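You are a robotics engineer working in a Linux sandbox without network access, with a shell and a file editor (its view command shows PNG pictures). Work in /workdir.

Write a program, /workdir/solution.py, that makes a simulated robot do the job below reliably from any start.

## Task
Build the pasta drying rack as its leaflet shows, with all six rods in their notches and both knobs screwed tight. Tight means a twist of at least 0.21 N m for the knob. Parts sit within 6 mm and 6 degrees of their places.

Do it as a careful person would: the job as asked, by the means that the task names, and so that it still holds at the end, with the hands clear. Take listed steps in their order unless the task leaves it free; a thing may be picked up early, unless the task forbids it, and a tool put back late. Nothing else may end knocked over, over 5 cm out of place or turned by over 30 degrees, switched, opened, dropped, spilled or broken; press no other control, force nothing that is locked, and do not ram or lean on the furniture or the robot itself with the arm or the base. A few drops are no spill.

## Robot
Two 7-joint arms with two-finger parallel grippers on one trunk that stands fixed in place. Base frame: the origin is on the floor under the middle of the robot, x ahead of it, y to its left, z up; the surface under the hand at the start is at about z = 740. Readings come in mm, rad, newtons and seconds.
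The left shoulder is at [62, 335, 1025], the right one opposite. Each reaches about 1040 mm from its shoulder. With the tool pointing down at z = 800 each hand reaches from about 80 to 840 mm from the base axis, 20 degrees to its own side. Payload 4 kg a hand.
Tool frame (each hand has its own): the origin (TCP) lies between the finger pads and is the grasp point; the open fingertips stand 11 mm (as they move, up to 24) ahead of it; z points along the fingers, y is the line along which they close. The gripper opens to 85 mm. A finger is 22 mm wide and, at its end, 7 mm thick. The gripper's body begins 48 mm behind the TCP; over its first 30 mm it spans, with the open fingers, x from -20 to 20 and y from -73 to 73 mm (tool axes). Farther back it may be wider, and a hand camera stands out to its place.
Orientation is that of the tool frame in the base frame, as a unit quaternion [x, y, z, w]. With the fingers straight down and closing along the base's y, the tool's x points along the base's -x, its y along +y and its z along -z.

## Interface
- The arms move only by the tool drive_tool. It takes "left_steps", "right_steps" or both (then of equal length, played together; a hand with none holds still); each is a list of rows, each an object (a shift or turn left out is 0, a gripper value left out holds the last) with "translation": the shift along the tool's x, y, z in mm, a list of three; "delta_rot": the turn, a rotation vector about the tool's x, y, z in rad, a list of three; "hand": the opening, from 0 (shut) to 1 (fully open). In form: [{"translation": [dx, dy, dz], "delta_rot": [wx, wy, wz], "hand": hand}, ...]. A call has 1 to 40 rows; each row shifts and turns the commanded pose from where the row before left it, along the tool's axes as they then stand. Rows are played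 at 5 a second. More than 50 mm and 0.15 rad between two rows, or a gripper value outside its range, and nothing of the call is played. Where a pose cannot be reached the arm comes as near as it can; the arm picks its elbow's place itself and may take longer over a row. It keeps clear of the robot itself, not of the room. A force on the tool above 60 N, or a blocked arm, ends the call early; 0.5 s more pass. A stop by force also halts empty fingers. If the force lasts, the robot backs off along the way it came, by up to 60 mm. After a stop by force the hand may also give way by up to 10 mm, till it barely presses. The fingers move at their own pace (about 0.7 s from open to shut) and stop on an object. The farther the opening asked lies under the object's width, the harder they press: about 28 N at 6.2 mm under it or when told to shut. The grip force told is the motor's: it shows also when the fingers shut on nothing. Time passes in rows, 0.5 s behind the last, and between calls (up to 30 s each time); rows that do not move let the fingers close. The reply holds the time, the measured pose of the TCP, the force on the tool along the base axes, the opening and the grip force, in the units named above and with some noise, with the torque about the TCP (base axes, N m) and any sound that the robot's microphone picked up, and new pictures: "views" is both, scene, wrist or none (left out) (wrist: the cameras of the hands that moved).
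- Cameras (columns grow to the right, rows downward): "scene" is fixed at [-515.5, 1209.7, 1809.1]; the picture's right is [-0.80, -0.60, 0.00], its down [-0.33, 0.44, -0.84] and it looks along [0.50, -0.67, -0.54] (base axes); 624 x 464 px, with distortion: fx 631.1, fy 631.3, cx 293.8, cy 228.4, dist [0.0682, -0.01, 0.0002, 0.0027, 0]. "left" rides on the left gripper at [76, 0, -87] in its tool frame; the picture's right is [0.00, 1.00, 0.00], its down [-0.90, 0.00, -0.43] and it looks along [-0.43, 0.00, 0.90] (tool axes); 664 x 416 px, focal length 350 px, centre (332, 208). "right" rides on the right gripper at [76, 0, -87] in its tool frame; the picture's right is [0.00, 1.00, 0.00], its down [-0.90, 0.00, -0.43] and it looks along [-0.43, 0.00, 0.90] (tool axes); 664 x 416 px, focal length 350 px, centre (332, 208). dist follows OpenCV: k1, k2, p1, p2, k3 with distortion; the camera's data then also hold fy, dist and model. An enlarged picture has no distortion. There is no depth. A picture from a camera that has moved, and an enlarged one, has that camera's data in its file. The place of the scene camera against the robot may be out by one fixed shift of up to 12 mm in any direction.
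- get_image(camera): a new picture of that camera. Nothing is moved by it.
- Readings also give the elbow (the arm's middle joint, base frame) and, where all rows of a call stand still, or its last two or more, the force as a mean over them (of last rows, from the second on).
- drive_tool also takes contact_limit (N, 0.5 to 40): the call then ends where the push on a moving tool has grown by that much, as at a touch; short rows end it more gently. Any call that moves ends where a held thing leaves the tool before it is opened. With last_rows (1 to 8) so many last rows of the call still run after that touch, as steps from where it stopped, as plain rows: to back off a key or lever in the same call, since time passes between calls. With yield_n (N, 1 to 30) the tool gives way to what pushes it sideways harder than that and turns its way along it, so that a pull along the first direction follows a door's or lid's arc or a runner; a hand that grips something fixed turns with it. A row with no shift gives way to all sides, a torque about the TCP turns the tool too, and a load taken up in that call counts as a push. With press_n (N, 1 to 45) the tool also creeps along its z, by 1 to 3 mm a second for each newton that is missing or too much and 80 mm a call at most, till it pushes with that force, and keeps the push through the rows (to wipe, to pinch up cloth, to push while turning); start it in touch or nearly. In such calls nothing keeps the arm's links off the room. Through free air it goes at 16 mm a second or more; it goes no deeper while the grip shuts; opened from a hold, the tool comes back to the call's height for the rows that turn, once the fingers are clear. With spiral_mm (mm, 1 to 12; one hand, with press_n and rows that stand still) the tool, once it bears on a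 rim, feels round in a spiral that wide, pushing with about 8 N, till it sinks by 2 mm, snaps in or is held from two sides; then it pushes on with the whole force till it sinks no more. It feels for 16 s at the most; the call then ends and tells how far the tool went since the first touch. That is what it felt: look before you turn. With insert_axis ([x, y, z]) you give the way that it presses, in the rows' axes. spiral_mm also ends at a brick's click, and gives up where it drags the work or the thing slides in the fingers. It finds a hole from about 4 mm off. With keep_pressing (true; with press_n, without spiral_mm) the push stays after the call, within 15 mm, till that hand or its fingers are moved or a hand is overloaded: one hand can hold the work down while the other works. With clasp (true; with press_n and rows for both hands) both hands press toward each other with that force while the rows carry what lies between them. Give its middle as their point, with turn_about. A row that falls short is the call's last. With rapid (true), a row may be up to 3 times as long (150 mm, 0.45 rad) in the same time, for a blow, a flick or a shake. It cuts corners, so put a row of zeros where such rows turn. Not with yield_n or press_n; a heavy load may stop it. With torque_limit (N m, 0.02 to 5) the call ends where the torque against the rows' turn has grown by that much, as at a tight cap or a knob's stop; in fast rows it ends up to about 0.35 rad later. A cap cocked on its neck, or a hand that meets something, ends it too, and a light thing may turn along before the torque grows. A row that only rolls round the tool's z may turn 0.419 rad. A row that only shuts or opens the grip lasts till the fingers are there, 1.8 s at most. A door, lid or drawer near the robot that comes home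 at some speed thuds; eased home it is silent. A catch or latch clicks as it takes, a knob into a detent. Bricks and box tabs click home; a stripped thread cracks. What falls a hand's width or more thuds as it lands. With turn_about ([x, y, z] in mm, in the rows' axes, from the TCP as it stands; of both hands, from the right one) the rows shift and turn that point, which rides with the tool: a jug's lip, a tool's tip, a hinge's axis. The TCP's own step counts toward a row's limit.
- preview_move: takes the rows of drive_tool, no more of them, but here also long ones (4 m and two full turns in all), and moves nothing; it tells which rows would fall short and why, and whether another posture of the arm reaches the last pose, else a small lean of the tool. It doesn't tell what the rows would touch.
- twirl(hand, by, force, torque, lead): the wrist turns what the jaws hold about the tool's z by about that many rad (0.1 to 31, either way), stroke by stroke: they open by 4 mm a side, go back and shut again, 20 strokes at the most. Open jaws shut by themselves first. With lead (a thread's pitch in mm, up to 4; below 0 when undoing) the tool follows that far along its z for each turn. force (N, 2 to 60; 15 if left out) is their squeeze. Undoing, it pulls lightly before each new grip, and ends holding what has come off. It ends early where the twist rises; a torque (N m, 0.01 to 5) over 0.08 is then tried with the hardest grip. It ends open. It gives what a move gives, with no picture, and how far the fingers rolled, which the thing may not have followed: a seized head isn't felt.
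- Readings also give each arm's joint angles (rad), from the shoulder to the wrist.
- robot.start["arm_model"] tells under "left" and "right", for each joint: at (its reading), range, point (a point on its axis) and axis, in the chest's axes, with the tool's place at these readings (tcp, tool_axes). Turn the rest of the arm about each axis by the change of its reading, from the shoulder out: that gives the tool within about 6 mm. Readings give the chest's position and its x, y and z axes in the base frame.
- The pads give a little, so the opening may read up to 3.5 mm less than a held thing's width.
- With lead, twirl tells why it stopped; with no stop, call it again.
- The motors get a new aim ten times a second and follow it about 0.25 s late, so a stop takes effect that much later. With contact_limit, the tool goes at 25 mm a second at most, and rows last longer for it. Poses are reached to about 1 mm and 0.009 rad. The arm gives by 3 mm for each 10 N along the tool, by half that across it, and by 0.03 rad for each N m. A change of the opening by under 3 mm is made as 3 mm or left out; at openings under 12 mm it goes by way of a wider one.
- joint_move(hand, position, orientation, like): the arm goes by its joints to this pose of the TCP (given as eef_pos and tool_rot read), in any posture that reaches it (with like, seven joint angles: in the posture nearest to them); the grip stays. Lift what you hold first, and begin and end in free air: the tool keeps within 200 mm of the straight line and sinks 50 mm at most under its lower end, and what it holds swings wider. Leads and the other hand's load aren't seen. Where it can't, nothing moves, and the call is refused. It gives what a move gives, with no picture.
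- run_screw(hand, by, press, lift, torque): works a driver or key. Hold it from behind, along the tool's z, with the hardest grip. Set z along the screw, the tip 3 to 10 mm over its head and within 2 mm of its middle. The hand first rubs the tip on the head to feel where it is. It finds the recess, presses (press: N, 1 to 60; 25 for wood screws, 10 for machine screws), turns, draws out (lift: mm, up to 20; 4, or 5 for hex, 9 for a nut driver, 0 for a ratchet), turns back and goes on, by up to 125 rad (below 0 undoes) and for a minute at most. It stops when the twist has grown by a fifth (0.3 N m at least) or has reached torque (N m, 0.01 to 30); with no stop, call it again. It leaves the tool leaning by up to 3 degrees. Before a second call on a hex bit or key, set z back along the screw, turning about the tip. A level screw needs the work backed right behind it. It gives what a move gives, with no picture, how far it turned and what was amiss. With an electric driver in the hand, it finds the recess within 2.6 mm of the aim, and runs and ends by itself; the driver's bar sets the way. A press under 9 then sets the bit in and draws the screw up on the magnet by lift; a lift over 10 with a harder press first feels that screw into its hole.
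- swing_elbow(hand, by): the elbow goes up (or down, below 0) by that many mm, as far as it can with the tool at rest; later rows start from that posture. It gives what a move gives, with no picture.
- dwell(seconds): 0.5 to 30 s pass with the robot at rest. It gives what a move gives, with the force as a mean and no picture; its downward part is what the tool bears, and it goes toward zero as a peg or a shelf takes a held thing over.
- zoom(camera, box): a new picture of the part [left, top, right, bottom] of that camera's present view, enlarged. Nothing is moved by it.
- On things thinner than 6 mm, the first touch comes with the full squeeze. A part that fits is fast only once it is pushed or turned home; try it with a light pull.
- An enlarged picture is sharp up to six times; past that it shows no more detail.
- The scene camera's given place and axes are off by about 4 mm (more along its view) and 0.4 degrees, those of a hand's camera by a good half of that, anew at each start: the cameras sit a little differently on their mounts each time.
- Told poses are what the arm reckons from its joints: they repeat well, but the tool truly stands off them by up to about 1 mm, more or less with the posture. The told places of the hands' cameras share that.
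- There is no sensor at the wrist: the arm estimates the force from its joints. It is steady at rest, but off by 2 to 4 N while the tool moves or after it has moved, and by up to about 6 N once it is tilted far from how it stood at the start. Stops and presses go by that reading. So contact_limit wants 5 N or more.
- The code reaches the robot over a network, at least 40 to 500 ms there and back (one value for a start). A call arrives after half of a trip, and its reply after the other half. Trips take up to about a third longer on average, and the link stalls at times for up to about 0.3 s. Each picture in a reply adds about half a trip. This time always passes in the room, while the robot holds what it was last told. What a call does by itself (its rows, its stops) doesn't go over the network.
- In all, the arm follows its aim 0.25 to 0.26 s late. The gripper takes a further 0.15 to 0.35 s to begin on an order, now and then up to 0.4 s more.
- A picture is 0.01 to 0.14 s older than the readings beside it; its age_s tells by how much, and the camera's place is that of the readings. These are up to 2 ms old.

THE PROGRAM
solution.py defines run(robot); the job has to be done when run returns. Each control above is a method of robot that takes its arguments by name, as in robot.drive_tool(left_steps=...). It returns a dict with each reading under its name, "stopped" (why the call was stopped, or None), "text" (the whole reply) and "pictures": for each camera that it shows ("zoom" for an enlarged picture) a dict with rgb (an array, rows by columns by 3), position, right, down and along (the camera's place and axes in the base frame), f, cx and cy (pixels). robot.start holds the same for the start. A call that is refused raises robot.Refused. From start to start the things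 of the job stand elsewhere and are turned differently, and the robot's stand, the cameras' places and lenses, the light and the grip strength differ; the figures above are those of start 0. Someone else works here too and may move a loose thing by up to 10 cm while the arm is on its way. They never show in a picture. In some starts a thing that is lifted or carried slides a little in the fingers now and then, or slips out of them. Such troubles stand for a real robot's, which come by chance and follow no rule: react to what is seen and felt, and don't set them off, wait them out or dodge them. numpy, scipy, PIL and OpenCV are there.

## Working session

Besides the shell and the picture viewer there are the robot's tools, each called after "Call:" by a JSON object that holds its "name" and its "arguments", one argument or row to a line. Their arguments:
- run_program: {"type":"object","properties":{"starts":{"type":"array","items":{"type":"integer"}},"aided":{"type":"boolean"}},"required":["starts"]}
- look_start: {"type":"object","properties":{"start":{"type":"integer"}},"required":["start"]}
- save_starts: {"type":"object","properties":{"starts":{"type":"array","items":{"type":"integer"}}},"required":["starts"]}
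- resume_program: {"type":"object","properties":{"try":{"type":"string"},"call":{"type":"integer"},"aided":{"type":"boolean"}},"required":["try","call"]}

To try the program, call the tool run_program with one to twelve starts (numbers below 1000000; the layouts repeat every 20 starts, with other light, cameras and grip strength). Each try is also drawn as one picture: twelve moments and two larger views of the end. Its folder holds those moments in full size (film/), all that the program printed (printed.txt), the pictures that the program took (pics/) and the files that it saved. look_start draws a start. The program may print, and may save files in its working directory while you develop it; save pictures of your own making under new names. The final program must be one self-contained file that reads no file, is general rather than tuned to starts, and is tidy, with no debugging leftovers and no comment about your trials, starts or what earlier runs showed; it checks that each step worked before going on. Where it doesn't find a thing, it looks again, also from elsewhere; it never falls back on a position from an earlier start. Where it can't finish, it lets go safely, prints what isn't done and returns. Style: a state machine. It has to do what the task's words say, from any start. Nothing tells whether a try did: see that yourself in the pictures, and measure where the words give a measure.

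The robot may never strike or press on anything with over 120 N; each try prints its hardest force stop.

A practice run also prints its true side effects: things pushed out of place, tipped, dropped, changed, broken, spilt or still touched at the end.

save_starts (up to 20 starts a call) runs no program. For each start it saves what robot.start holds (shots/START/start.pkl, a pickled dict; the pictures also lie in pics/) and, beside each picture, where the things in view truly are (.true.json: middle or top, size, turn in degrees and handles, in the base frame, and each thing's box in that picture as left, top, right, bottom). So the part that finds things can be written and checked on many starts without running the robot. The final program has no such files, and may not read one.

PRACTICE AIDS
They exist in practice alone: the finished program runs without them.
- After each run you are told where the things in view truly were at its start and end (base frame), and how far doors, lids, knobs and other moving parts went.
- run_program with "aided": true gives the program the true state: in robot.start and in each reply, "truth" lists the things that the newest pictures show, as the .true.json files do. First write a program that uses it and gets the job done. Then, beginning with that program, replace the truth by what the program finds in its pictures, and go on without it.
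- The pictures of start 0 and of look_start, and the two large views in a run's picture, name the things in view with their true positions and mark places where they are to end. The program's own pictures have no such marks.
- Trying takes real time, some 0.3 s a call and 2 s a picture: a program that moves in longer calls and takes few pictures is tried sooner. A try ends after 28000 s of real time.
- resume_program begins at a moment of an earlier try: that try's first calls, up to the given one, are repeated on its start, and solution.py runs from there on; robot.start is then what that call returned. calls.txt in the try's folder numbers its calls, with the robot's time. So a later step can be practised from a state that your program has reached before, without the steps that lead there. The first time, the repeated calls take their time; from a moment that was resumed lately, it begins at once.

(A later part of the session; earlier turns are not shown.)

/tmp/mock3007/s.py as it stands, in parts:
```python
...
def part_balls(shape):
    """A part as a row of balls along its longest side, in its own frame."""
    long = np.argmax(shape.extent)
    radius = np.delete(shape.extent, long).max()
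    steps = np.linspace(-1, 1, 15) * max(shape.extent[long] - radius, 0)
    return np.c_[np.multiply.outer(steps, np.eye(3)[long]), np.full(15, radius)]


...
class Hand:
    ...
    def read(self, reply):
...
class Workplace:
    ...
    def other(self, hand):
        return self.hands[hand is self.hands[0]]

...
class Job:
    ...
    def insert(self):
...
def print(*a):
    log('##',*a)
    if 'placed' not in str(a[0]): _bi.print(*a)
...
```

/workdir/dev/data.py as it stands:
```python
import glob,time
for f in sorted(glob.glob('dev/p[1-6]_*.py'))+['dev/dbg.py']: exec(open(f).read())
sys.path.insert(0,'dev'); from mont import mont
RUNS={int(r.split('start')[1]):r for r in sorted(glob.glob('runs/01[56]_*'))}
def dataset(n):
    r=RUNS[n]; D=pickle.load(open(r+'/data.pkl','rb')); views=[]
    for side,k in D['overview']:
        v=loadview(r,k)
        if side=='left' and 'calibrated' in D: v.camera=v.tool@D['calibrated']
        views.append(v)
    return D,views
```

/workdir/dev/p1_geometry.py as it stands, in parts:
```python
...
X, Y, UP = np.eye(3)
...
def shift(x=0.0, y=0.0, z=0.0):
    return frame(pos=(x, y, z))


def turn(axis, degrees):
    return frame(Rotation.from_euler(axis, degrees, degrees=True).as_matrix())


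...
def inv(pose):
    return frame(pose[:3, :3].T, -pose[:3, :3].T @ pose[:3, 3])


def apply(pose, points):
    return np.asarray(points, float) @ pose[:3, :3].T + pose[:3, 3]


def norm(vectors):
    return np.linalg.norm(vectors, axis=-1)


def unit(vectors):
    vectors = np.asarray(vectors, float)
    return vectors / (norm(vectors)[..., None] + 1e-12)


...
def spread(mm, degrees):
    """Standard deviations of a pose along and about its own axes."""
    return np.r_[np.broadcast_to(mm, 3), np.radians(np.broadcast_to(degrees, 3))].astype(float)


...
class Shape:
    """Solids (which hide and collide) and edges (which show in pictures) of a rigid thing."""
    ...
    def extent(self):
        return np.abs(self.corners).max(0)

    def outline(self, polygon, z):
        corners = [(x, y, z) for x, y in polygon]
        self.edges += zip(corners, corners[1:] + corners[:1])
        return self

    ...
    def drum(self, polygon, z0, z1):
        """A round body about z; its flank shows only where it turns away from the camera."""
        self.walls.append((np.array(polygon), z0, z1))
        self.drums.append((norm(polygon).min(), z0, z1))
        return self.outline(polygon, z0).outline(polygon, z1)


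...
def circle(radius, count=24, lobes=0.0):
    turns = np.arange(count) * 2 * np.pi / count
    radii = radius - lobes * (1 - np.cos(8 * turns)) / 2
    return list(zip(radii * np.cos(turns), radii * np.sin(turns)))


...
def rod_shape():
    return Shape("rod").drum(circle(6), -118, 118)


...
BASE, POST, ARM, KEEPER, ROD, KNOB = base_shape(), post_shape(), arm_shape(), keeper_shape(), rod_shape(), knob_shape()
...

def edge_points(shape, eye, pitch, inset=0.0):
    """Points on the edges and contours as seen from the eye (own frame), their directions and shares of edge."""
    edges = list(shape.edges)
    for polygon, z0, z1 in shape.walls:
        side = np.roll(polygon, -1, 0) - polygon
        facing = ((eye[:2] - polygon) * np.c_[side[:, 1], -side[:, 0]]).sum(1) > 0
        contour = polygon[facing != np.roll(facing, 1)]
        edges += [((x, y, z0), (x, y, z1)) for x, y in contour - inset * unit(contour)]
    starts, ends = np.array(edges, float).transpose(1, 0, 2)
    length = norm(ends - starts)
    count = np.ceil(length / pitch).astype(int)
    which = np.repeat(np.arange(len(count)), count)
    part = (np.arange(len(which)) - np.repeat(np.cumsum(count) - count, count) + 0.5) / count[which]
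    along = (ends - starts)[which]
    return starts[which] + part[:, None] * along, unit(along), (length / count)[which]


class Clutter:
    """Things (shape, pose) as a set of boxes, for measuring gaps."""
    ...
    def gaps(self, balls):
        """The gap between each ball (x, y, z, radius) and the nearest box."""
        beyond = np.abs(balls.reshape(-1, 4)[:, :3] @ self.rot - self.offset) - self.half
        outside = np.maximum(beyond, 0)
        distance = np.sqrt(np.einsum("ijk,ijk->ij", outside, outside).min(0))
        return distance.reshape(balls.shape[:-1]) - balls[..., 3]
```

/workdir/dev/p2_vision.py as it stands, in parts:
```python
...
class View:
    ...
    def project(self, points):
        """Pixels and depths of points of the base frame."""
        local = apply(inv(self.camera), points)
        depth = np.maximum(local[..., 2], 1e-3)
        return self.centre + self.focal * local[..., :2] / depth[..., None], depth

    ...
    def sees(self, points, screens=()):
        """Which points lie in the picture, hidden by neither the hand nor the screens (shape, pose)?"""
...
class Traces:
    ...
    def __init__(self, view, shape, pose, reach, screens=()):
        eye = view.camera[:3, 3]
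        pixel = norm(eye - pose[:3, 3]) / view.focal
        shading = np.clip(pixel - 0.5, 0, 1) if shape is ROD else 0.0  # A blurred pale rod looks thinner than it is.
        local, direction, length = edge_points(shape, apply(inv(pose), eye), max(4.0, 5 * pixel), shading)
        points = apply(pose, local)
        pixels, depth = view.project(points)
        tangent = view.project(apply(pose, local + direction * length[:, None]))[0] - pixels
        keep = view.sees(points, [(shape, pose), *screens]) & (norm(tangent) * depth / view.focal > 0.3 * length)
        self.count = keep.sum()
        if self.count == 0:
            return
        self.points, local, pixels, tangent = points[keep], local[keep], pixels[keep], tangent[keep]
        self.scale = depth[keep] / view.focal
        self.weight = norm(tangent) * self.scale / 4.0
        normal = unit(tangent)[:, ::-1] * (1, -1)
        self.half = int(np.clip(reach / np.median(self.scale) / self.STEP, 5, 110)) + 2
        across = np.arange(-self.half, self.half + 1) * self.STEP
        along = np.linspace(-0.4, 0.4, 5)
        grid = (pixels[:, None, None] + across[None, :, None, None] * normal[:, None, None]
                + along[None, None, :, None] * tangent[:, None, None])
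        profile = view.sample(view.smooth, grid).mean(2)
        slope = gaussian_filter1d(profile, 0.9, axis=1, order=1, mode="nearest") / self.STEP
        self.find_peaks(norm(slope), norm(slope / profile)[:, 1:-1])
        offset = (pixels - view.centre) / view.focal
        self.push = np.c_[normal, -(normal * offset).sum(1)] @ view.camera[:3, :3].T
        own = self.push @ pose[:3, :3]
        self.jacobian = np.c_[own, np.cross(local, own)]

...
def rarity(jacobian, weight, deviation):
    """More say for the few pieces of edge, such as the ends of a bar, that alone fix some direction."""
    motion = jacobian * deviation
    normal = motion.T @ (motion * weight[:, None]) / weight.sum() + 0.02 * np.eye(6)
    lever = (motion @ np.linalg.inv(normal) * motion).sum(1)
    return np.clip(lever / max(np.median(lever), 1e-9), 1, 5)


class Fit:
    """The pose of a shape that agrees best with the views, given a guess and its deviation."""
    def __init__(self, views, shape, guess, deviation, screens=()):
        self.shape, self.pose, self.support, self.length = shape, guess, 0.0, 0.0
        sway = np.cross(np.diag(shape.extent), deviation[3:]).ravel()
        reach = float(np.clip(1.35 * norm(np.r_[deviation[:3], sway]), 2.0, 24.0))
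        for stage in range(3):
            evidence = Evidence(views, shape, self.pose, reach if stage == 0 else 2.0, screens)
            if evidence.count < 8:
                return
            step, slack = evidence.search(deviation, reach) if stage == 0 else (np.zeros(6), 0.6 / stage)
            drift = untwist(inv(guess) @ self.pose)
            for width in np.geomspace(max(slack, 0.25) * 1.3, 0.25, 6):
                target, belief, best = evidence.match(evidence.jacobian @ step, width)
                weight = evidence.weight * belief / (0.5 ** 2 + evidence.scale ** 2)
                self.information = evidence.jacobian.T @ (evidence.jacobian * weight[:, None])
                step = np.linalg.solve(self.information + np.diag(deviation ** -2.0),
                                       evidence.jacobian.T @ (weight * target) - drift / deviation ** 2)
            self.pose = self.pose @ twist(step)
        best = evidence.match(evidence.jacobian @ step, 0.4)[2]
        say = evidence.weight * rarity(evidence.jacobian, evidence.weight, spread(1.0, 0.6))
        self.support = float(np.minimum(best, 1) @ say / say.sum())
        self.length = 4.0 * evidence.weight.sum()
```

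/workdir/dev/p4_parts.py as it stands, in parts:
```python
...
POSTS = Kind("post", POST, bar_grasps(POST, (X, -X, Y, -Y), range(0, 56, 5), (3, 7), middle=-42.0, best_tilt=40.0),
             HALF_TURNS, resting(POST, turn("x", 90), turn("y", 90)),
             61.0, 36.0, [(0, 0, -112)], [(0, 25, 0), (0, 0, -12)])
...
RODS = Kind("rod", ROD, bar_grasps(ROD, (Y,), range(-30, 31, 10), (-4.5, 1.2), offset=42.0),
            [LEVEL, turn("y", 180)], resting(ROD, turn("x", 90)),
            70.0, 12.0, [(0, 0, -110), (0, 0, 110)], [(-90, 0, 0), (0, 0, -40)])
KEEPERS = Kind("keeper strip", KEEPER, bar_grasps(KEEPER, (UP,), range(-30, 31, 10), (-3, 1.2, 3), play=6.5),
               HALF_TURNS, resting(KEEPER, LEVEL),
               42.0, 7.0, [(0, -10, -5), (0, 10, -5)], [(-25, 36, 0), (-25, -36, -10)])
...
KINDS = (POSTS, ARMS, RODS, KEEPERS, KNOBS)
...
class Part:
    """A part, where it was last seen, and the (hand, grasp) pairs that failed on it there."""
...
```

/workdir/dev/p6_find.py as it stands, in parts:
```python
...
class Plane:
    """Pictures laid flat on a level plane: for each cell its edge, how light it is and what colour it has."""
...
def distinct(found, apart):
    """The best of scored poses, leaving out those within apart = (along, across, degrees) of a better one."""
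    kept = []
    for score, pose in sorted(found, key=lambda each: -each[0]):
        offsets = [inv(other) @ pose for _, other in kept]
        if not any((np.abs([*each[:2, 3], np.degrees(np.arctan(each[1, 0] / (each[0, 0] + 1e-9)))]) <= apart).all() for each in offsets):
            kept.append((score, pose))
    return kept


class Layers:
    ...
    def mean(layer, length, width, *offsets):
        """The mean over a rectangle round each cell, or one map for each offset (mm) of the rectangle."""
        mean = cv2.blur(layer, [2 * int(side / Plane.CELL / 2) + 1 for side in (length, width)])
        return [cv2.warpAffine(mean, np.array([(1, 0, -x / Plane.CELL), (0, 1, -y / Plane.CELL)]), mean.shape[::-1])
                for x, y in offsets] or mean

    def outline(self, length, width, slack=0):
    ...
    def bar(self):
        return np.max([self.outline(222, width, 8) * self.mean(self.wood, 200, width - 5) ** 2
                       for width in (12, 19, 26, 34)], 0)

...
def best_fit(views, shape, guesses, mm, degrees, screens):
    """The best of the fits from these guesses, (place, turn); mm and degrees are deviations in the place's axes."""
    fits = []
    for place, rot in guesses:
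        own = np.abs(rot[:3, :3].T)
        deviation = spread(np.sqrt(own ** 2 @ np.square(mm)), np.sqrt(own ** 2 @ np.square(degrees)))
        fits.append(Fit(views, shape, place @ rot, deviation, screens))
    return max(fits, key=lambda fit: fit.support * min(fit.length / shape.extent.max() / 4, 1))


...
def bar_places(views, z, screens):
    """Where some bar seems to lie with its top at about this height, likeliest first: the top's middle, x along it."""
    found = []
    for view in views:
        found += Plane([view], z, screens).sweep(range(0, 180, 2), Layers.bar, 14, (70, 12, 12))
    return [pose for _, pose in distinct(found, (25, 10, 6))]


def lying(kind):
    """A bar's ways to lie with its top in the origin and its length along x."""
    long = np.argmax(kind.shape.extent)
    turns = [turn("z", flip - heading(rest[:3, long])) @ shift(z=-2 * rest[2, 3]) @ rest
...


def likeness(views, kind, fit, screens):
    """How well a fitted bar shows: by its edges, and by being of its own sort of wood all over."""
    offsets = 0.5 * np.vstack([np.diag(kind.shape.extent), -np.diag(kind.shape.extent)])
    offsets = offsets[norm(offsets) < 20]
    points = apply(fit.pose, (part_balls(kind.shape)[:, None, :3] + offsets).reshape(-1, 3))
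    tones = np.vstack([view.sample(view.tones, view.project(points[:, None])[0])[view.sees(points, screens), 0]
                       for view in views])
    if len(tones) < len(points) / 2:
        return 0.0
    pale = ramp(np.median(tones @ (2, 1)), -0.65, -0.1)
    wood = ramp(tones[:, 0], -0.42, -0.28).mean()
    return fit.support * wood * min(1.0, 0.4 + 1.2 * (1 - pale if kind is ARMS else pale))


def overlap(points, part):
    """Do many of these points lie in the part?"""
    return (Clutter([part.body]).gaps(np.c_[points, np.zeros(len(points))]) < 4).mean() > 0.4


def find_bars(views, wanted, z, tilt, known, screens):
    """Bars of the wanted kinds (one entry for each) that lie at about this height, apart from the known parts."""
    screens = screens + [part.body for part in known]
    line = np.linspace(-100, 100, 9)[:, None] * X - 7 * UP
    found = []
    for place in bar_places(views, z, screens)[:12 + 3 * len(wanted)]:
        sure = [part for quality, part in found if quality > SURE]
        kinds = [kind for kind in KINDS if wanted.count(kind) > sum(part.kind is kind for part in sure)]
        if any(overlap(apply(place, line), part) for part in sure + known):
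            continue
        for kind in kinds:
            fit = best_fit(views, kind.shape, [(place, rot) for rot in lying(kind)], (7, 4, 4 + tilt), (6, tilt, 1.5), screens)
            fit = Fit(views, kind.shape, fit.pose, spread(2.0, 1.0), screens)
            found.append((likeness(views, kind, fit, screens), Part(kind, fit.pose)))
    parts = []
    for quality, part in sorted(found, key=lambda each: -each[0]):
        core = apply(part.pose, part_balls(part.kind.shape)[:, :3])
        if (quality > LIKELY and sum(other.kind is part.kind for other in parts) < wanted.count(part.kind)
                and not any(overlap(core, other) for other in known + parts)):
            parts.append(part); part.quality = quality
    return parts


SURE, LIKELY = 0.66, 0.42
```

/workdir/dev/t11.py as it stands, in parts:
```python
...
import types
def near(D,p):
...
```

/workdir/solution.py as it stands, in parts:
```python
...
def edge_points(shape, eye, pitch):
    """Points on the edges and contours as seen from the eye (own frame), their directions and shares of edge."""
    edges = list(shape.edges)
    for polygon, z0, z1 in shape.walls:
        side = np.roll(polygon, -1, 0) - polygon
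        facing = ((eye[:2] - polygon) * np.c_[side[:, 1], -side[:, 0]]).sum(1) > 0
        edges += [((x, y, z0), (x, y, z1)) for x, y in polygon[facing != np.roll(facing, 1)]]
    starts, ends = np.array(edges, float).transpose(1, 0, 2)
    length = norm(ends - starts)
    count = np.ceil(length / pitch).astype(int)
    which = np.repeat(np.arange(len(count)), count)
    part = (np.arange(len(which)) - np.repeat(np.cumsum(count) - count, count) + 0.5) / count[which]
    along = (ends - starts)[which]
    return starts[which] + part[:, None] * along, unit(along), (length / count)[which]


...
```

View /workdir/dev/m1.png

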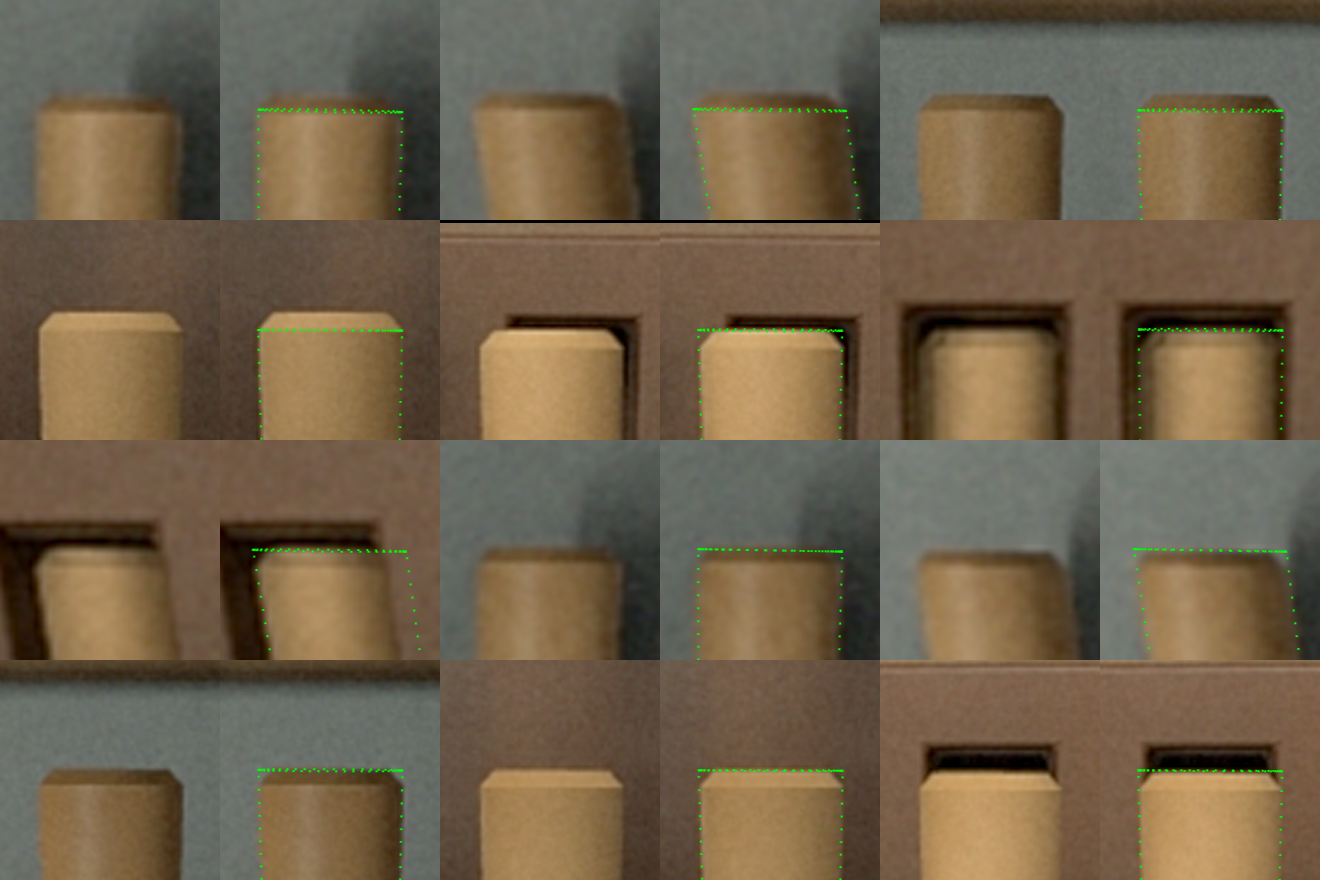

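```bash
cd /workdir; export OMP_NUM_THREADS=1; cat dev/patch.py; python3 - <<'E'
def rep(f,*pairs):
    s=open(f).read()
    for a,b in pairs:
        assert a in s,(f,a); s=s.replace(a,b)
    open(f,'w').write(s)
rep('dev/p1_geometry.py',('''    return Shape("rod").drum(circle(6), -118, 118)
''','''    """Origin in the middle, z along the rod, whose ends are chamfered."""
    shape = Shape("rod").drum(circle(6), -116.5, 116.5)
    shape.drums.append((4.5, -118, 118))
    return shape.outline(circle(4.5, 12), -118).outline(circle(4.5, 12), 118)
'''))
rep('dev/p2_vision.py',('''        self.support = float(np.minimum(best, 1) @ say / say.sum())
''','''        self.support = min(np.average(np.minimum(best, 1), weights=each) for each in (say, evidence.weight))
'''))
rep('dev/p6_find.py',('''        return [cv2.warpAffine(mean, np.array([(1, 0, -x / Plane.CELL), (0, 1, -y / Plane.CELL)]), mean.shape[::-1])
                for x, y in offsets] or mean
''','''        return [np.roll(mean, (round(-y / Plane.CELL), round(-x / Plane.CELL)), (0, 1)) for x, y in offsets] or mean
'''),('''    kept = []
    for score, pose in sorted(found, key=lambda each: -each[0]):
        offsets = [inv(other) @ pose for _, other in kept]
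        if not any((np.abs([*each[:2, 3], np.degrees(np.arctan(each[1, 0] / (each[0, 0] + 1e-9)))]) <= apart).all() for each in offsets):
            kept.append((score, pose))
    return kept
''','''    kept, inverses = [], np.empty((0, 4, 4))
    for score, pose in sorted(found, key=lambda each: -each[0]):
        offsets = np.abs(inverses @ pose)
        if not (np.c_[offsets[:, :2, 3], np.degrees(np.arctan2(offsets[:, 1, 0], offsets[:, 0, 0]))] <= apart).all(1).any():
            kept.append((score, pose))
            inverses = np.r_[inverses, [inv(pose)]]
    return kept
'''),("for width in (12, 19, 26, 34)]","for width in (12, 20, 24, 28, 36)]"))
E
(python3 dev/t11.py 20 21 23 25 26 > /tmp/o1 2>&1 &  python3 dev/t11.py 27 28 29 32 36 > /tmp/o2 2>&1; wait); cat /tmp/o1 /tmp/o2
```

```text
_r=Workplace.route
def _r2(self,hand,goal):
    try: return _r(self,hand,goal)
    except Trouble:
        outs,ins=self.detours(hand,hand.joints),self.detours(hand,goal)
        _bi.print('from',show(hand.tool),hand.joints,'to',show(hand.arm.forward(goal)[2]),goal)
        for a in outs[1:]: _bi.print('out',a,self.gaps(hand,np.linspace(outs[0],a,8)).round())
        for a in ins[1:]: _bi.print('in',a,self.gaps(hand,np.linspace(goal,a,8)).round())
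        raise
Workplace.route=_r2
20 12 27s notc 0.80(1) post 0.80(1) keep 0.79(1) notc 0.77(1) post 0.74(1) keep 0.74(2) rod 0.69(1) rod 0.68(0) rod 0.68(1) rod 0.67(1) rod 0.67(1) rod 0.65(1)
21 12 20s post 0.86(1) post 0.84(1) notc 0.82(1) notc 0.75(1) keep 0.75(2) rod 0.74(2) rod 0.72(2) keep 0.71(3) rod 0.63(5) rod 0.61(2) rod 0.60(6) rod 0.60(6)
23 12 26s post 0.87(1) post 0.81(1) notc 0.79(1) keep 0.79(2) notc 0.75(2) keep 0.75(3) rod 0.67(4) rod 0.63(2) rod 0.61(2) rod 0.60(2) rod 0.55(2) rod 0.46(1)
25 11 25s post 0.84(4) notc 0.80(4) notc 0.78(4) keep 0.72(3) keep 0.66(2) rod 0.62(3) rod 0.60(2) rod 0.59(3) rod 0.59(3) rod 0.56(1) rod!!! 0.43(8)
26 12 21s post 0.81(2) post 0.77(2) notc 0.75(2) notc 0.72(2) rod 0.63(1) rod 0.61(2) rod 0.59(1) rod 0.59(2) rod 0.58(1) keep 0.58(9) keep 0.57(7) rod!!! 0.45(5)
27 12 24s post 0.89(1) keep 0.86(1) post 0.85(1) notc 0.84(1) keep 0.82(1) notc 0.76(2) rod 0.73(1) rod 0.66(2) rod 0.64(1) rod 0.63(1) rod 0.56(2) rod!!! 0.51(174)
28 12 25s post 0.84(4) notc 0.84(3) post 0.83(3) notc 0.70(3) rod 0.63(4) keep 0.63(3) rod 0.62(3) rod 0.60(3) rod 0.60(2) rod 0.59(4) keep 0.58(4) rod 0.57(4)
29 12 20s notc 0.79(2) notc 0.77(2) keep 0.76(2) rod 0.74(5) post 0.72(8) keep 0.70(2) post 0.68(0) rod 0.67(2) rod 0.67(1) rod 0.63(2) rod 0.63(2) rod 0.60(2)
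32 12 44s keep 0.80(2) notc 0.74(1) keep 0.73(2) post 0.69(8) rod 0.66(3) notc 0.63(1) rod 0.61(2) post 0.60(1) rod 0.60(2) rod 0.59(3) rod 0.58(4) rod 0.49(6)
36 12 21s post 0.87(4) notc 0.80(3) notc 0.72(4) post 0.69(9) rod 0.64(6) rod 0.62(5) rod 0.61(4) keep 0.61(6) rod 0.60(5) rod 0.60(5) keep 0.54(12) rod!!! 0.46(86)
```

```bash
cd /workdir; export OMP_NUM_THREADS=1; cat > /tmp/a.py <<'E'
src=open('dev/t11.py').read().split('    t1=time.time()')[0]+'''
    PL=bar_places(V,769,scr); print(n)
    for t in D['truth']:
        c=shift(*t['centre'])@turn('z',t['yaw']); nm=t['name']
        if nm=='post': k,p=POSTS,c@turn('x',90)
        elif nm=='rod': k,p=RODS,c@turn('z',90)@turn('x',90)
        elif nm=='keeper strip': k,p=KEEPERS,c
        else: continue
        f=Fit(V,k.shape,p,spread(2,1),scr); out=[]
        for i,pl in enumerate(PL):
            o=apply(inv(pl),p[:3,3])
            if abs(o[0])<45 and abs(o[1])<14:
                g=best_fit(V,k.shape,[(pl,r) for r in lying(k)],(7,4,5.5),(6,1.5,1.5),scr); g=Fit(V,k.shape,g.pose,spread(2,1),scr)
                out.append('#%d(%.0f,%.0f)->%.2f(%.0f)'%(i,o[0],o[1],g.support,norm(g.pose[:3,3]-p[:3,3])))
        print(' ',nm[:4],'true %.2f like %.2f'%(f.support,likeness(V,k,f,scr)),'single',np.array([Fit([v],k.shape,f.pose,spread(1,.3),scr).support for v in V]),*out)
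'''
exec(src)
E
python3 /tmp/a.py 25 27 36 | cut -c1-200
```

```text
25
  post true 0.85 like 0.83 single [0.   0.85 0.95 0.92 0.7  0.89] #2(4,-3)->0.85(4) #15(10,13)->0.38(18)
  keep true 0.74 like 0.72 single [0.88 0.66 0.69 0.81 0.   0.  ] #1(1,2)->0.75(3)
  post true 0.88 like 0.85 single [0.   0.83 0.97 0.91 0.92 0.94] #5(4,-3)->0.88(4)
  keep true 0.68 like 0.67 single [0.64 0.66 0.89 0.71 0.   0.  ] #0(-4,1)->0.68(2)
  rod true 0.52 like 0.52 single [0.51 0.63 0.   0.53 0.   0.  ] #11(-13,2)->0.56(1)
  rod true 0.59 like 0.59 single [0.5  0.61 0.   0.63 0.69 0.  ] #12(-16,1)->0.50(3)
  rod true 0.59 like 0.59 single [0.48 0.66 0.   0.64 0.68 0.  ] #9(1,3)->0.60(2)
  rod true 0.62 like 0.62 single [0.57 0.65 0.   0.65 0.67 0.  ] #7(-2,1)->0.62(3)
  rod true 0.59 like 0.59 single [0.55 0.6  0.53 0.61 0.68 0.  ] #10(2,0)->0.59(3)
  rod true 0.59 like 0.59 single [0.57 0.58 0.48 0.7  0.72 0.  ] #6(-2,1)->0.59(3)
27
  post true 0.92 like 0.89 single [0.   0.81 0.99 0.92 0.94 0.86] #6(-3,3)->0.91(1)
  keep true 0.89 like 0.86 single [0.95 0.96 0.72 0.96 0.   0.  ] #2(7,-2)->0.89(1) #24(-18,-1)->0.61(24)
  post true 0.88 like 0.85 single [0.   0.   0.83 0.92 0.79 0.93] #3(2,0)->0.88(1)
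  keep true 0.85 like 0.82 single [0.93 0.92 0.7  0.84 0.   0.  ] #1(5,-1)->0.85(1)
  rod true 0.64 like 0.64 single [0.67 0.7  0.   0.53 0.   0.  ] #5(-1,0)->0.64(1)
  rod true 0.55 like 0.55 single [0.68 0.64 0.   0.52 0.   0.  ] #9(-8,-1)->0.56(2) #20(18,-1)->0.40(11)
  rod true 0.72 like 0.72 single [0.68 0.71 0.   0.95 0.72 0.  ] #11(-17,-1)->0.73(1) #19(19,-2)->0.73(1)
  rod true 0.69 like 0.69 single [0.64 0.65 0.   0.82 0.72 0.  ] #13(-17,0)->0.55(6) #14(18,-1)->0.48(6)
  rod true 0.63 like 0.63 single [0.71 0.61 0.55 0.62 0.69 0.  ] #7(-3,0)->0.63(1)
  rod true 0.64 like 0.64 single [0.71 0.72 0.47 0.63 0.   0.  ] #4(0,-1)->0.66(2)
36
  post true 0.88 like 0.87 single [0.   0.75 0.98 0.91 0.93 0.84] #6(2,-1)->0.88(4)
  keep true 0.63 like 0.60 single [0.95 0.96 0.68 0.93 0.   0.  ] #1(-1,2)->0.63(6)
  post true 0.89 like 0.86 single [0.   0.   0.76 0.9  0.84 0.92] #5(2,1)->0.69(9)
  keep true 0.55 like 0.54 single [0.84 0.76 0.65 0.7  0.   0.  ] #0(6,3)->0.57(12)
  rod true 0.59 like 0.59 single [0.58 0.65 0.   0.51 0.   0.  ] #2(-1,1)->0.64(6)
  rod true 0.52 like 0.52 single [0.65 0.65 0.   0.34 0.   0.  ] #4(1,0)->0.60(5)
  rod true 0.62 like 0.62 single [0.65 0.72 0.   0.52 0.75 0.  ] #7(-12,1)->0.62(4) #12(18,-1)->0.37(16)
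  rod true 0.64 like 0.64 single [0.65 0.72 0.   0.61 0.7  0.  ] #8(-14,0)->0.53(5) #13(18,0)->0.46(12)
  rod true 0.61 like 0.61 single [0.58 0.67 0.   0.61 0.69 0.  ] #9(-12,1)->0.50(6) #16(18,1)->0.62(5)
  rod true 0.59 like 0.59 single [0.59 0.6  0.   0.64 0.71 0.  ] #3(1,0)->0.60(5)
```

```bash
cd /workdir; export OMP_NUM_THREADS=1; cat > dev/rep.py <<'E'
def rep(f,*pairs):
    f='/workdir/dev/'+f; s=open(f).read()
    for a,b in pairs:
        assert s.count(a)==1,(f,a,s.count(a)); s=s.replace(a,b)
    open(f,'w').write(s)
def between(f,a,b,new):
    f='/workdir/dev/'+f; s=open(f).read(); i=s.index(a); j=s.index(b,i) if b else len(s)
    open(f,'w').write(s[:i]+new+s[j:])
E
python3 - <<'E'
import sys; sys.path.insert(0,'dev'); from rep import *
rep('p2_vision.py',('''        say = evidence.weight * rarity(evidence.jacobian, evidence.weight, spread(1.0, 0.6))
''','''        say = evidence.weight * np.sqrt(rarity(evidence.jacobian, evidence.weight, spread(1.0, 0.6)))
'''))
rep('p6_find.py',('''    return max(fits, key=lambda fit: fit.support * min(fit.length / shape.extent.max() / 4, 1))
''','''    fits = [Fit(views, shape, fit.pose, spread(2.0, 1.0), screens) for fit in sorted(fits, key=Fit.merit)[-3:]]
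    return max(fits, key=Fit.merit)
'''),('''            fit = Fit(views, kind.shape, fit.pose, spread(2.0, 1.0), screens)
''',''),('''    return fit.support * wood''','''    return fit.merit() * wood'''))
between('p6_find.py','def overlap(','SURE, LIKELY','''def overlap(points, part):
    """Do many of these points lie in the part?"""
    return (Clutter([part.body]).gaps(np.c_[points, np.zeros(len(points))]) < 5).mean() > 0.4


def select(scored, wanted, known, least):
    """Of scored parts the best that take up no other's room, no more of a kind than are wanted."""
    parts = []
    for score, part in sorted(scored, key=lambda each: -each[0]):
        core = apply(part.pose, part_balls(part.kind.shape)[:, :3])
        if (score > least and sum(other.kind is part.kind for other in parts) < wanted.count(part.kind)
                and not any(overlap(core, other) for other in known + parts)):
            parts.append(part); part.quality = score
    return parts


def find_bars(views, wanted, z, tilt, known, screens):
    """Bars of the wanted kinds (one entry for each) that lie at about this height, apart from the known parts."""
    screens = screens + [part.body for part in known]
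    line = np.linspace(-100, 100, 9)[:, None] * X - 7 * UP
    scored = []
    for place in bar_places(views, z, screens)[:12 + 2 * len(wanted)]:
        sure = select(scored, wanted, known, SURE)
        if any(overlap(apply(place, line), part) for part in sure + known):
            continue
        for kind in KINDS:
            if wanted.count(kind) > sum(part.kind is kind for part in sure):
                guesses = [(place, rot) for rot in lying(kind)]
                fit = best_fit(views, kind.shape, guesses, (8, 4, 4 + tilt), (6, tilt, 1.5), screens)
                scored.append((likeness(views, kind, fit, screens), Part(kind, fit.pose)))
    return select(scored, wanted, known, LIKELY)


''')
s=open('dev/p2_vision.py').read()
s+='''
    def merit(self):
        """The support, counting for less where little of the shape is in sight."""
        return self.support * min(self.length / self.shape.extent.max() / 4, 1)
'''
open('dev/p2_vision.py','w').write(s)
E
(python3 dev/t11.py 20 21 23 25 26 > /tmp/o1 2>&1 &  python3 dev/t11.py 27 28 29 32 36 > /tmp/o2 2>&1; wait); cat /tmp/o1 /tmp/o2
```

```text
20 6 27s keep 0.80(1) notc 0.80(1) post 0.80(1) notc 0.78(1) keep 0.76(2) post 0.75(1)
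21 6 23s post 0.87(1) post 0.85(1) notc 0.82(1) keep 0.77(2) notc 0.76(1) keep 0.72(3)
23 6 25s post 0.81(1) keep 0.81(2) notc 0.79(1) keep 0.77(3) notc 0.75(2) post 0.73(9)
25 6 37s post 0.86(4) post 0.84(4) notc 0.80(4) notc 0.79(4) keep 0.73(3) keep 0.66(2)
26 6 45s post 0.82(2) notc 0.75(2) notc 0.72(2) post 0.61(13) keep 0.60(7) keep 0.59(9)
27 6 25s keep 0.87(1) post 0.85(1) notc 0.84(1) keep 0.83(1) notc 0.77(1) post 0.73(15)
28 6 28s post 0.85(4) notc 0.84(3) post 0.83(3) notc 0.71(3) keep 0.63(3) keep 0.59(4)
29 6 24s post 0.87(1) notc 0.79(2) notc 0.77(2) keep 0.76(2) keep 0.72(2) post 0.69(0)
32 6 48s keep 0.82(2) keep 0.75(2) notc 0.74(1) post 0.73(8) notc 0.64(1) post 0.61(1)
36 6 31s post 0.86(4) post 0.75(9) notc 0.72(4) notc 0.66(7) keep 0.61(6) keep 0.61(8)
```

```bash
cd /workdir; export OMP_NUM_THREADS=1; python3 - <<'E'
import sys; sys.path.insert(0,'dev'); from rep import *
rep('p1_geometry.py',('pitch, inset=0.0):','pitch):'),('''        contour = polygon[facing != np.roll(facing, 1)]
        edges += [((x, y, z0), (x, y, z1)) for x, y in contour - inset * unit(contour)]
''','''        edges += [((x, y, z0), (x, y, z1)) for x, y in polygon[facing != np.roll(facing, 1)]]
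'''))
between('p2_vision.py','        shading = np.clip','        self.count = keep.sum()','''        local, direction, length = edge_points(shape, apply(inv(pose), eye), max(4.0, 5 * pixel))
        keep = view.sees(apply(pose, local), [(shape, pose), *screens])
        if shape is ROD:  # Its flanks are shaded, so that from afar it looks thinner than it is.
            local[:, :2] *= 1 - np.clip(pixel - 0.5, 0, 1) / 6
        pixels, depth = view.project(apply(pose, local))
        tangent = view.project(apply(pose, local + direction * length[:, None]))[0] - pixels
        keep &= norm(tangent) * depth / view.focal > 0.3 * length
''')
rep('p2_vision.py',("self.points, local, pixels, tangent = points[keep], local[keep], pixels[keep], tangent[keep]","local, pixels, tangent = local[keep], pixels[keep], tangent[keep]"))
E
(python3 dev/t11.py 20 21 23 25 26 > /tmp/o1 2>&1 &  python3 dev/t11.py 27 28 29 32 36 > /tmp/o2 2>&1; wait); cat /tmp/o1 /tmp/o2
```

```text
20 12 29s rod 0.81(5) keep 0.80(1) notc 0.80(1) post 0.80(1) rod 0.78(3) notc 0.78(1) rod 0.78(5) rod 0.77(4) rod 0.76(4) rod 0.76(3) keep 0.76(2) post 0.75(1)
21 12 22s rod 0.88(2) post 0.87(1) rod 0.87(1) post 0.85(1) rod 0.83(5) rod 0.83(1) notc 0.82(1) rod 0.81(3) keep 0.77(2) notc 0.76(1) rod 0.74(16) keep 0.72(3)
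23 12 28s post 0.81(1) keep 0.81(2) notc 0.79(1) rod 0.78(4) rod 0.77(3) keep 0.77(3) rod 0.76(4) notc 0.75(2) rod 0.75(5) post 0.73(9) rod 0.71(3) rod 0.70(5)
25 12 40s post 0.86(4) post 0.84(4) rod 0.83(3) rod 0.80(3) notc 0.80(4) rod 0.79(3) notc 0.79(4) rod 0.77(3) keep 0.73(3) rod 0.72(3) rod 0.72(4) keep 0.66(2)
26 12 43s rod 0.86(2) post 0.82(2) notc 0.75(2) notc 0.72(2) rod 0.69(5) rod 0.68(6) rod 0.68(6) rod 0.67(6) rod 0.66(6) post 0.61(13) keep 0.60(7) keep 0.59(9)
27 12 25s keep 0.87(1) rod 0.86(2) rod 0.85(1) rod 0.85(2) post 0.85(1) notc 0.84(1) keep 0.83(1) rod 0.83(2) rod 0.82(1) notc 0.77(1) post 0.73(15) rod 0.69(11)
28 12 24s post 0.85(4) notc 0.84(3) post 0.83(3) rod 0.81(3) rod 0.80(5) rod 0.79(4) rod 0.72(5) notc 0.71(3) rod 0.69(5) rod 0.68(6) keep 0.63(3) keep 0.59(4)
29 12 27s post 0.87(1) rod 0.80(1) rod 0.79(3) notc 0.79(2) rod 0.79(3) notc 0.77(2) rod 0.77(5) keep 0.76(2) rod 0.75(5) rod 0.75(5) keep 0.72(2) post 0.69(0)
32 12 57s rod 0.86(3) rod 0.83(3) rod 0.83(4) rod 0.83(3) rod 0.83(4) rod 0.83(4) keep 0.82(2) keep 0.75(2) notc 0.74(1) post 0.73(8) notc 0.64(1) post 0.61(1)
36 12 31s post 0.86(4) rod 0.79(7) rod 0.78(3) rod 0.77(5) post 0.75(9) notc 0.72(4) rod 0.68(9) notc 0.66(7) rod 0.66(9) rod 0.61(15) keep 0.61(6) keep 0.61(8)
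```

```bash
cd /workdir; ls runs/014_start15 | grep -v '^v[0-9]' | tr '\n' ' '; echo; grep -n -A400 'STATE screw' runs/014_start15/log.txt | cut -c1-420 | grep -v '^[0-9]*-left_\|^[0-9]*-right_\|chest' | head -60; tail -5 runs/014_start15/calls.txt | cut -c1-300
```

```text
calls.txt film film.png fits.pkl log.txt pics printed.txt s0571_choose.pkl s0571_pick.pkl s0590_align.pkl s0599_insert.pkl s0615_check.pkl s0620_choose.pkl s0620_pick.pkl s0639_align.pkl s0649_insert.pkl s0660_check.pkl s0665_choose.pkl s0665_pick.pkl s0683_align.pkl s0692_screw.pkl s0723_check.pkl s0728_choose.pkl s0728_pick.pkl s0748_align.pkl s0758_screw.pkl s0789_check.pkl s0794_choose.pkl s0794_finish.pkl solution.py 
89: 884.7 STATE screw call 692
90- 893.9   descended [[0.43, -0.11, -1.16]] dt 9.2
91- 897.4   guarded left left [ 0.2 -0.2  1.2] F [-0.8 -0.5 -0.7]
92- 898.5 ## knob over seat 1.2406416873673152 [-0.79 -0.52 -0.89]
93- 898.5 clock: 936.0
114-fingers rolled: 9.425
116- 936.0    >> left fingers rolled: 9.425 | strokes: 4
117- 936.0 ## knob over seat -0.059358312632639354 [ 0.9  -0.9   1.35] None
118- 937.1    fit knob [21] [505.2, 137.7, 984.2] [118.6, -0.6, -0.8] d [0.17 0.26 3.42 0.83 0.88 -0.08] sup 0.82 len 303
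119- 937.1 clock: 984.9
140-fingers rolled: 9.425
142- 984.9    >> left fingers rolled: 9.425 | strokes: 5
143- 984.9 ## knob over seat -0.059358312632639354 [-0.46 -0.69 -1.36] None
144- 986.1    fit knob [22] [504.5, 137.8, 983.2] [119.8, -0.2, -0.7] d [1.71 0.02 2.56 0.85 1.28 0.66] sup 0.84 len 284
145- 986.1 clock: 1035.1
166-fingers rolled: 9.425
168-1035.1    >> left fingers rolled: 9.425 | strokes: 5
169-1035.1 ## knob over seat -0.8593583126327076 [-0.22 -0.51 -0.32] None
170-1036.2    fit knob [23] [504.8, 137.6, 981.7] [119.9, -0.4, -0.6] d [1.05 -0.33 1.62 0.71 1.24 0.43] sup 0.85 len 283
171-1036.2 clock: 1084.0
192-fingers rolled: 9.425
194-1084.0    >> left fingers rolled: 9.425 | strokes: 5
195-1084.0 ## knob over seat -1.7593583126326848 [ 1.13 -1.91 -0.26] None
196-1085.1    fit knob [24] [504.3, 137.1, 980.7] [120.3, -0.2, -0.4] d [1.25 -1.58 1.57 0.97 1.14 -0.02] sup 0.83 len 302
197-1085.1 clock: 1098.1
218-fingers rolled: 0.192
219-strokes: 2
220-stopped: the twist at the wrist rose to the torque asked for ['stopped', 'text', 'clock', 'left_eef_pos', 'left_tool_rot', 'left_contact_force', 'left_mean force', 'left_torque', 'left_grip_width', 'left_finger_force', 'left_joint angles', 'left_elbow', 'right_eef_pos', 'right_tool_rot', 'right_contact_force', 'right_mean force', 'right_torque', 'right_grip_width', 'right_finger_force', 'right_joint angles', 'rig
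221-1098.1    STOP left the twist at the wrist rose to the torque asked for
222-1098.1 ## knob over seat -2.0593583126326394 [-0.27 -1.12 -0.2 ] the twist at the wrist rose to the torque asked for
223-1099.2    fit knob [25] [504.2, 137.1, 980.8] [96.3, -0.3, -0.3] d [1.89 -1.32 1.99 0.89 1.30 -1.64] sup 0.79 len 287
224-1102.3 STATE check call 723
225-1103.5   creep [-0.13 0.03 0.20 0.00 0.00 0.00]
226-1106.0   creep [-0.19 -0.46 0.20 -0.14 0.08 0.00]
227-1106.0    fit knob [26, 27] [504.9, 137.9, 979.4] [97.3, -0.5, -0.4] d [2.58 -2.12 0.59 0.78 1.07 -0.58] sup 0.82 len 599
228-1106.0    fit keeper [26, 27] [505.2, 137.8, 963.7] [-15.3, 0.6, -0.3] d [-0.03 -0.19 -0.11 -0.06 0.15 1.62] sup 0.87 len 384
229-1106.0    fit post [26, 27] [504.9, 138.1, 870.6] [162.3, -0.2, -0.2] d [0.01 0.92 -0.00 -0.02 0.01 0.15] sup 0.99 len 50
230-1106.0 ## knob placed: 1.3 mm and 21.2 degrees off its seat
231-1106.0 STATE choose call 728
232-1106.0 STATE pick call 728 knob left tilt 0/0 [290.0, 461.0, 760.0] [-149.0, 0.0, 0.0] -> [282.3, 204.3, 980.3] [28.5, 0.0, 0.1]
233-1112.0   jump left [431.9, 313.7, 1022.3] [-35.3, -9.9, 179.9] dq 0.06 dt 4.7
234-1116.5   jump left [364.5, 448.3, 992.3] [95.1, 11.9, 147.5] dq 0.03 dt 4.5
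235-1118.8   jump left [290.0, 461.0, 848.9] [98.5, 0.0, 180.0] dq 0.04 dt 2.3
236-1119.9   creep [0.20 0.03 0.10 0.00 0.00 0.00]
237-1122.4   creep [0.40 0.06 -0.10 0.00 0.00 0.00]
238-1122.4    fit knob [28, 29] [289.9, 461.5, 760.0] [-149.0, 0.2, -0.2] d [-0.19 -0.47 -0.01 -0.23 0.16 0.02] sup 0.74 len 600
239-1126.9   descended [[0.26, 0.5, 0.1]] dt 3.0
240-1128.7   guarded left left [-0.6 -0.7 -0.7] F [ 1.4 -1.3 -0.9]
241-1129.8   creep [0.09 0.11 -0.30 -0.07 -0.09 -0.08]
242-1134.8   creep [0.11 -0.09 0.20 0.00 0.00 0.00]
243-1134.8    fit knob* [30] [0.5, -0.1, 18.4] [-112.6, 0.6, -179.8] d [0.12 -0.03 0.04 0.14 -0.38 0.12] sup 0.84 len 232
244-1134.8 STATE align call 748
245-1139.1   jump left [484.0, 318.2, 1029.5] [-0.1, -17.6, -176.8] dq 0.05 dt 4.3
246-1142.9   jump left [442.9, 96.4, 1263.1] [-94.3, -8.5, -147.9] dq 0.04 dt 3.8
247-1145.3   jump left [283.1, 204.2, 1034.2] [-84.1, -0.3, 179.4] dq 0.15 dt 2.4
248-1147.5   creep [0.35 -0.47 -0.10 0.00 0.00 0.00]
249-1147.5    fit knob* [31] [0.3, -0.2, 18.6] [-112.8, 0.5, -179.4] d [0.15 0.17 -0.21 0.43 0.16 0.20] sup 0.86 len 229
250-1147.5    fit keeper [31] [283.7, 202.6, 964.5] [163.4, -0.8, 0.2] d [-1.25 2.63 0.16 -0.09 -0.02 0.01] sup 0.90 len 431
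251-1147.5    fit post [31] [283.4, 201.0, 870.0] [163.4, 0.0, 0.1] d [0.34 -0.32 0.02 0.03 0.03 -0.00] sup 0.75 len 24
252-1149.8   creep [-0.22 0.18 0.20 0.00 0.00 0.00]
792 1418.6 s drive_tool
793 1419.7 s dwell
794 1419.8 s zoom
795 1424.9 s joint_move
796 1429.3 s joint_move
```

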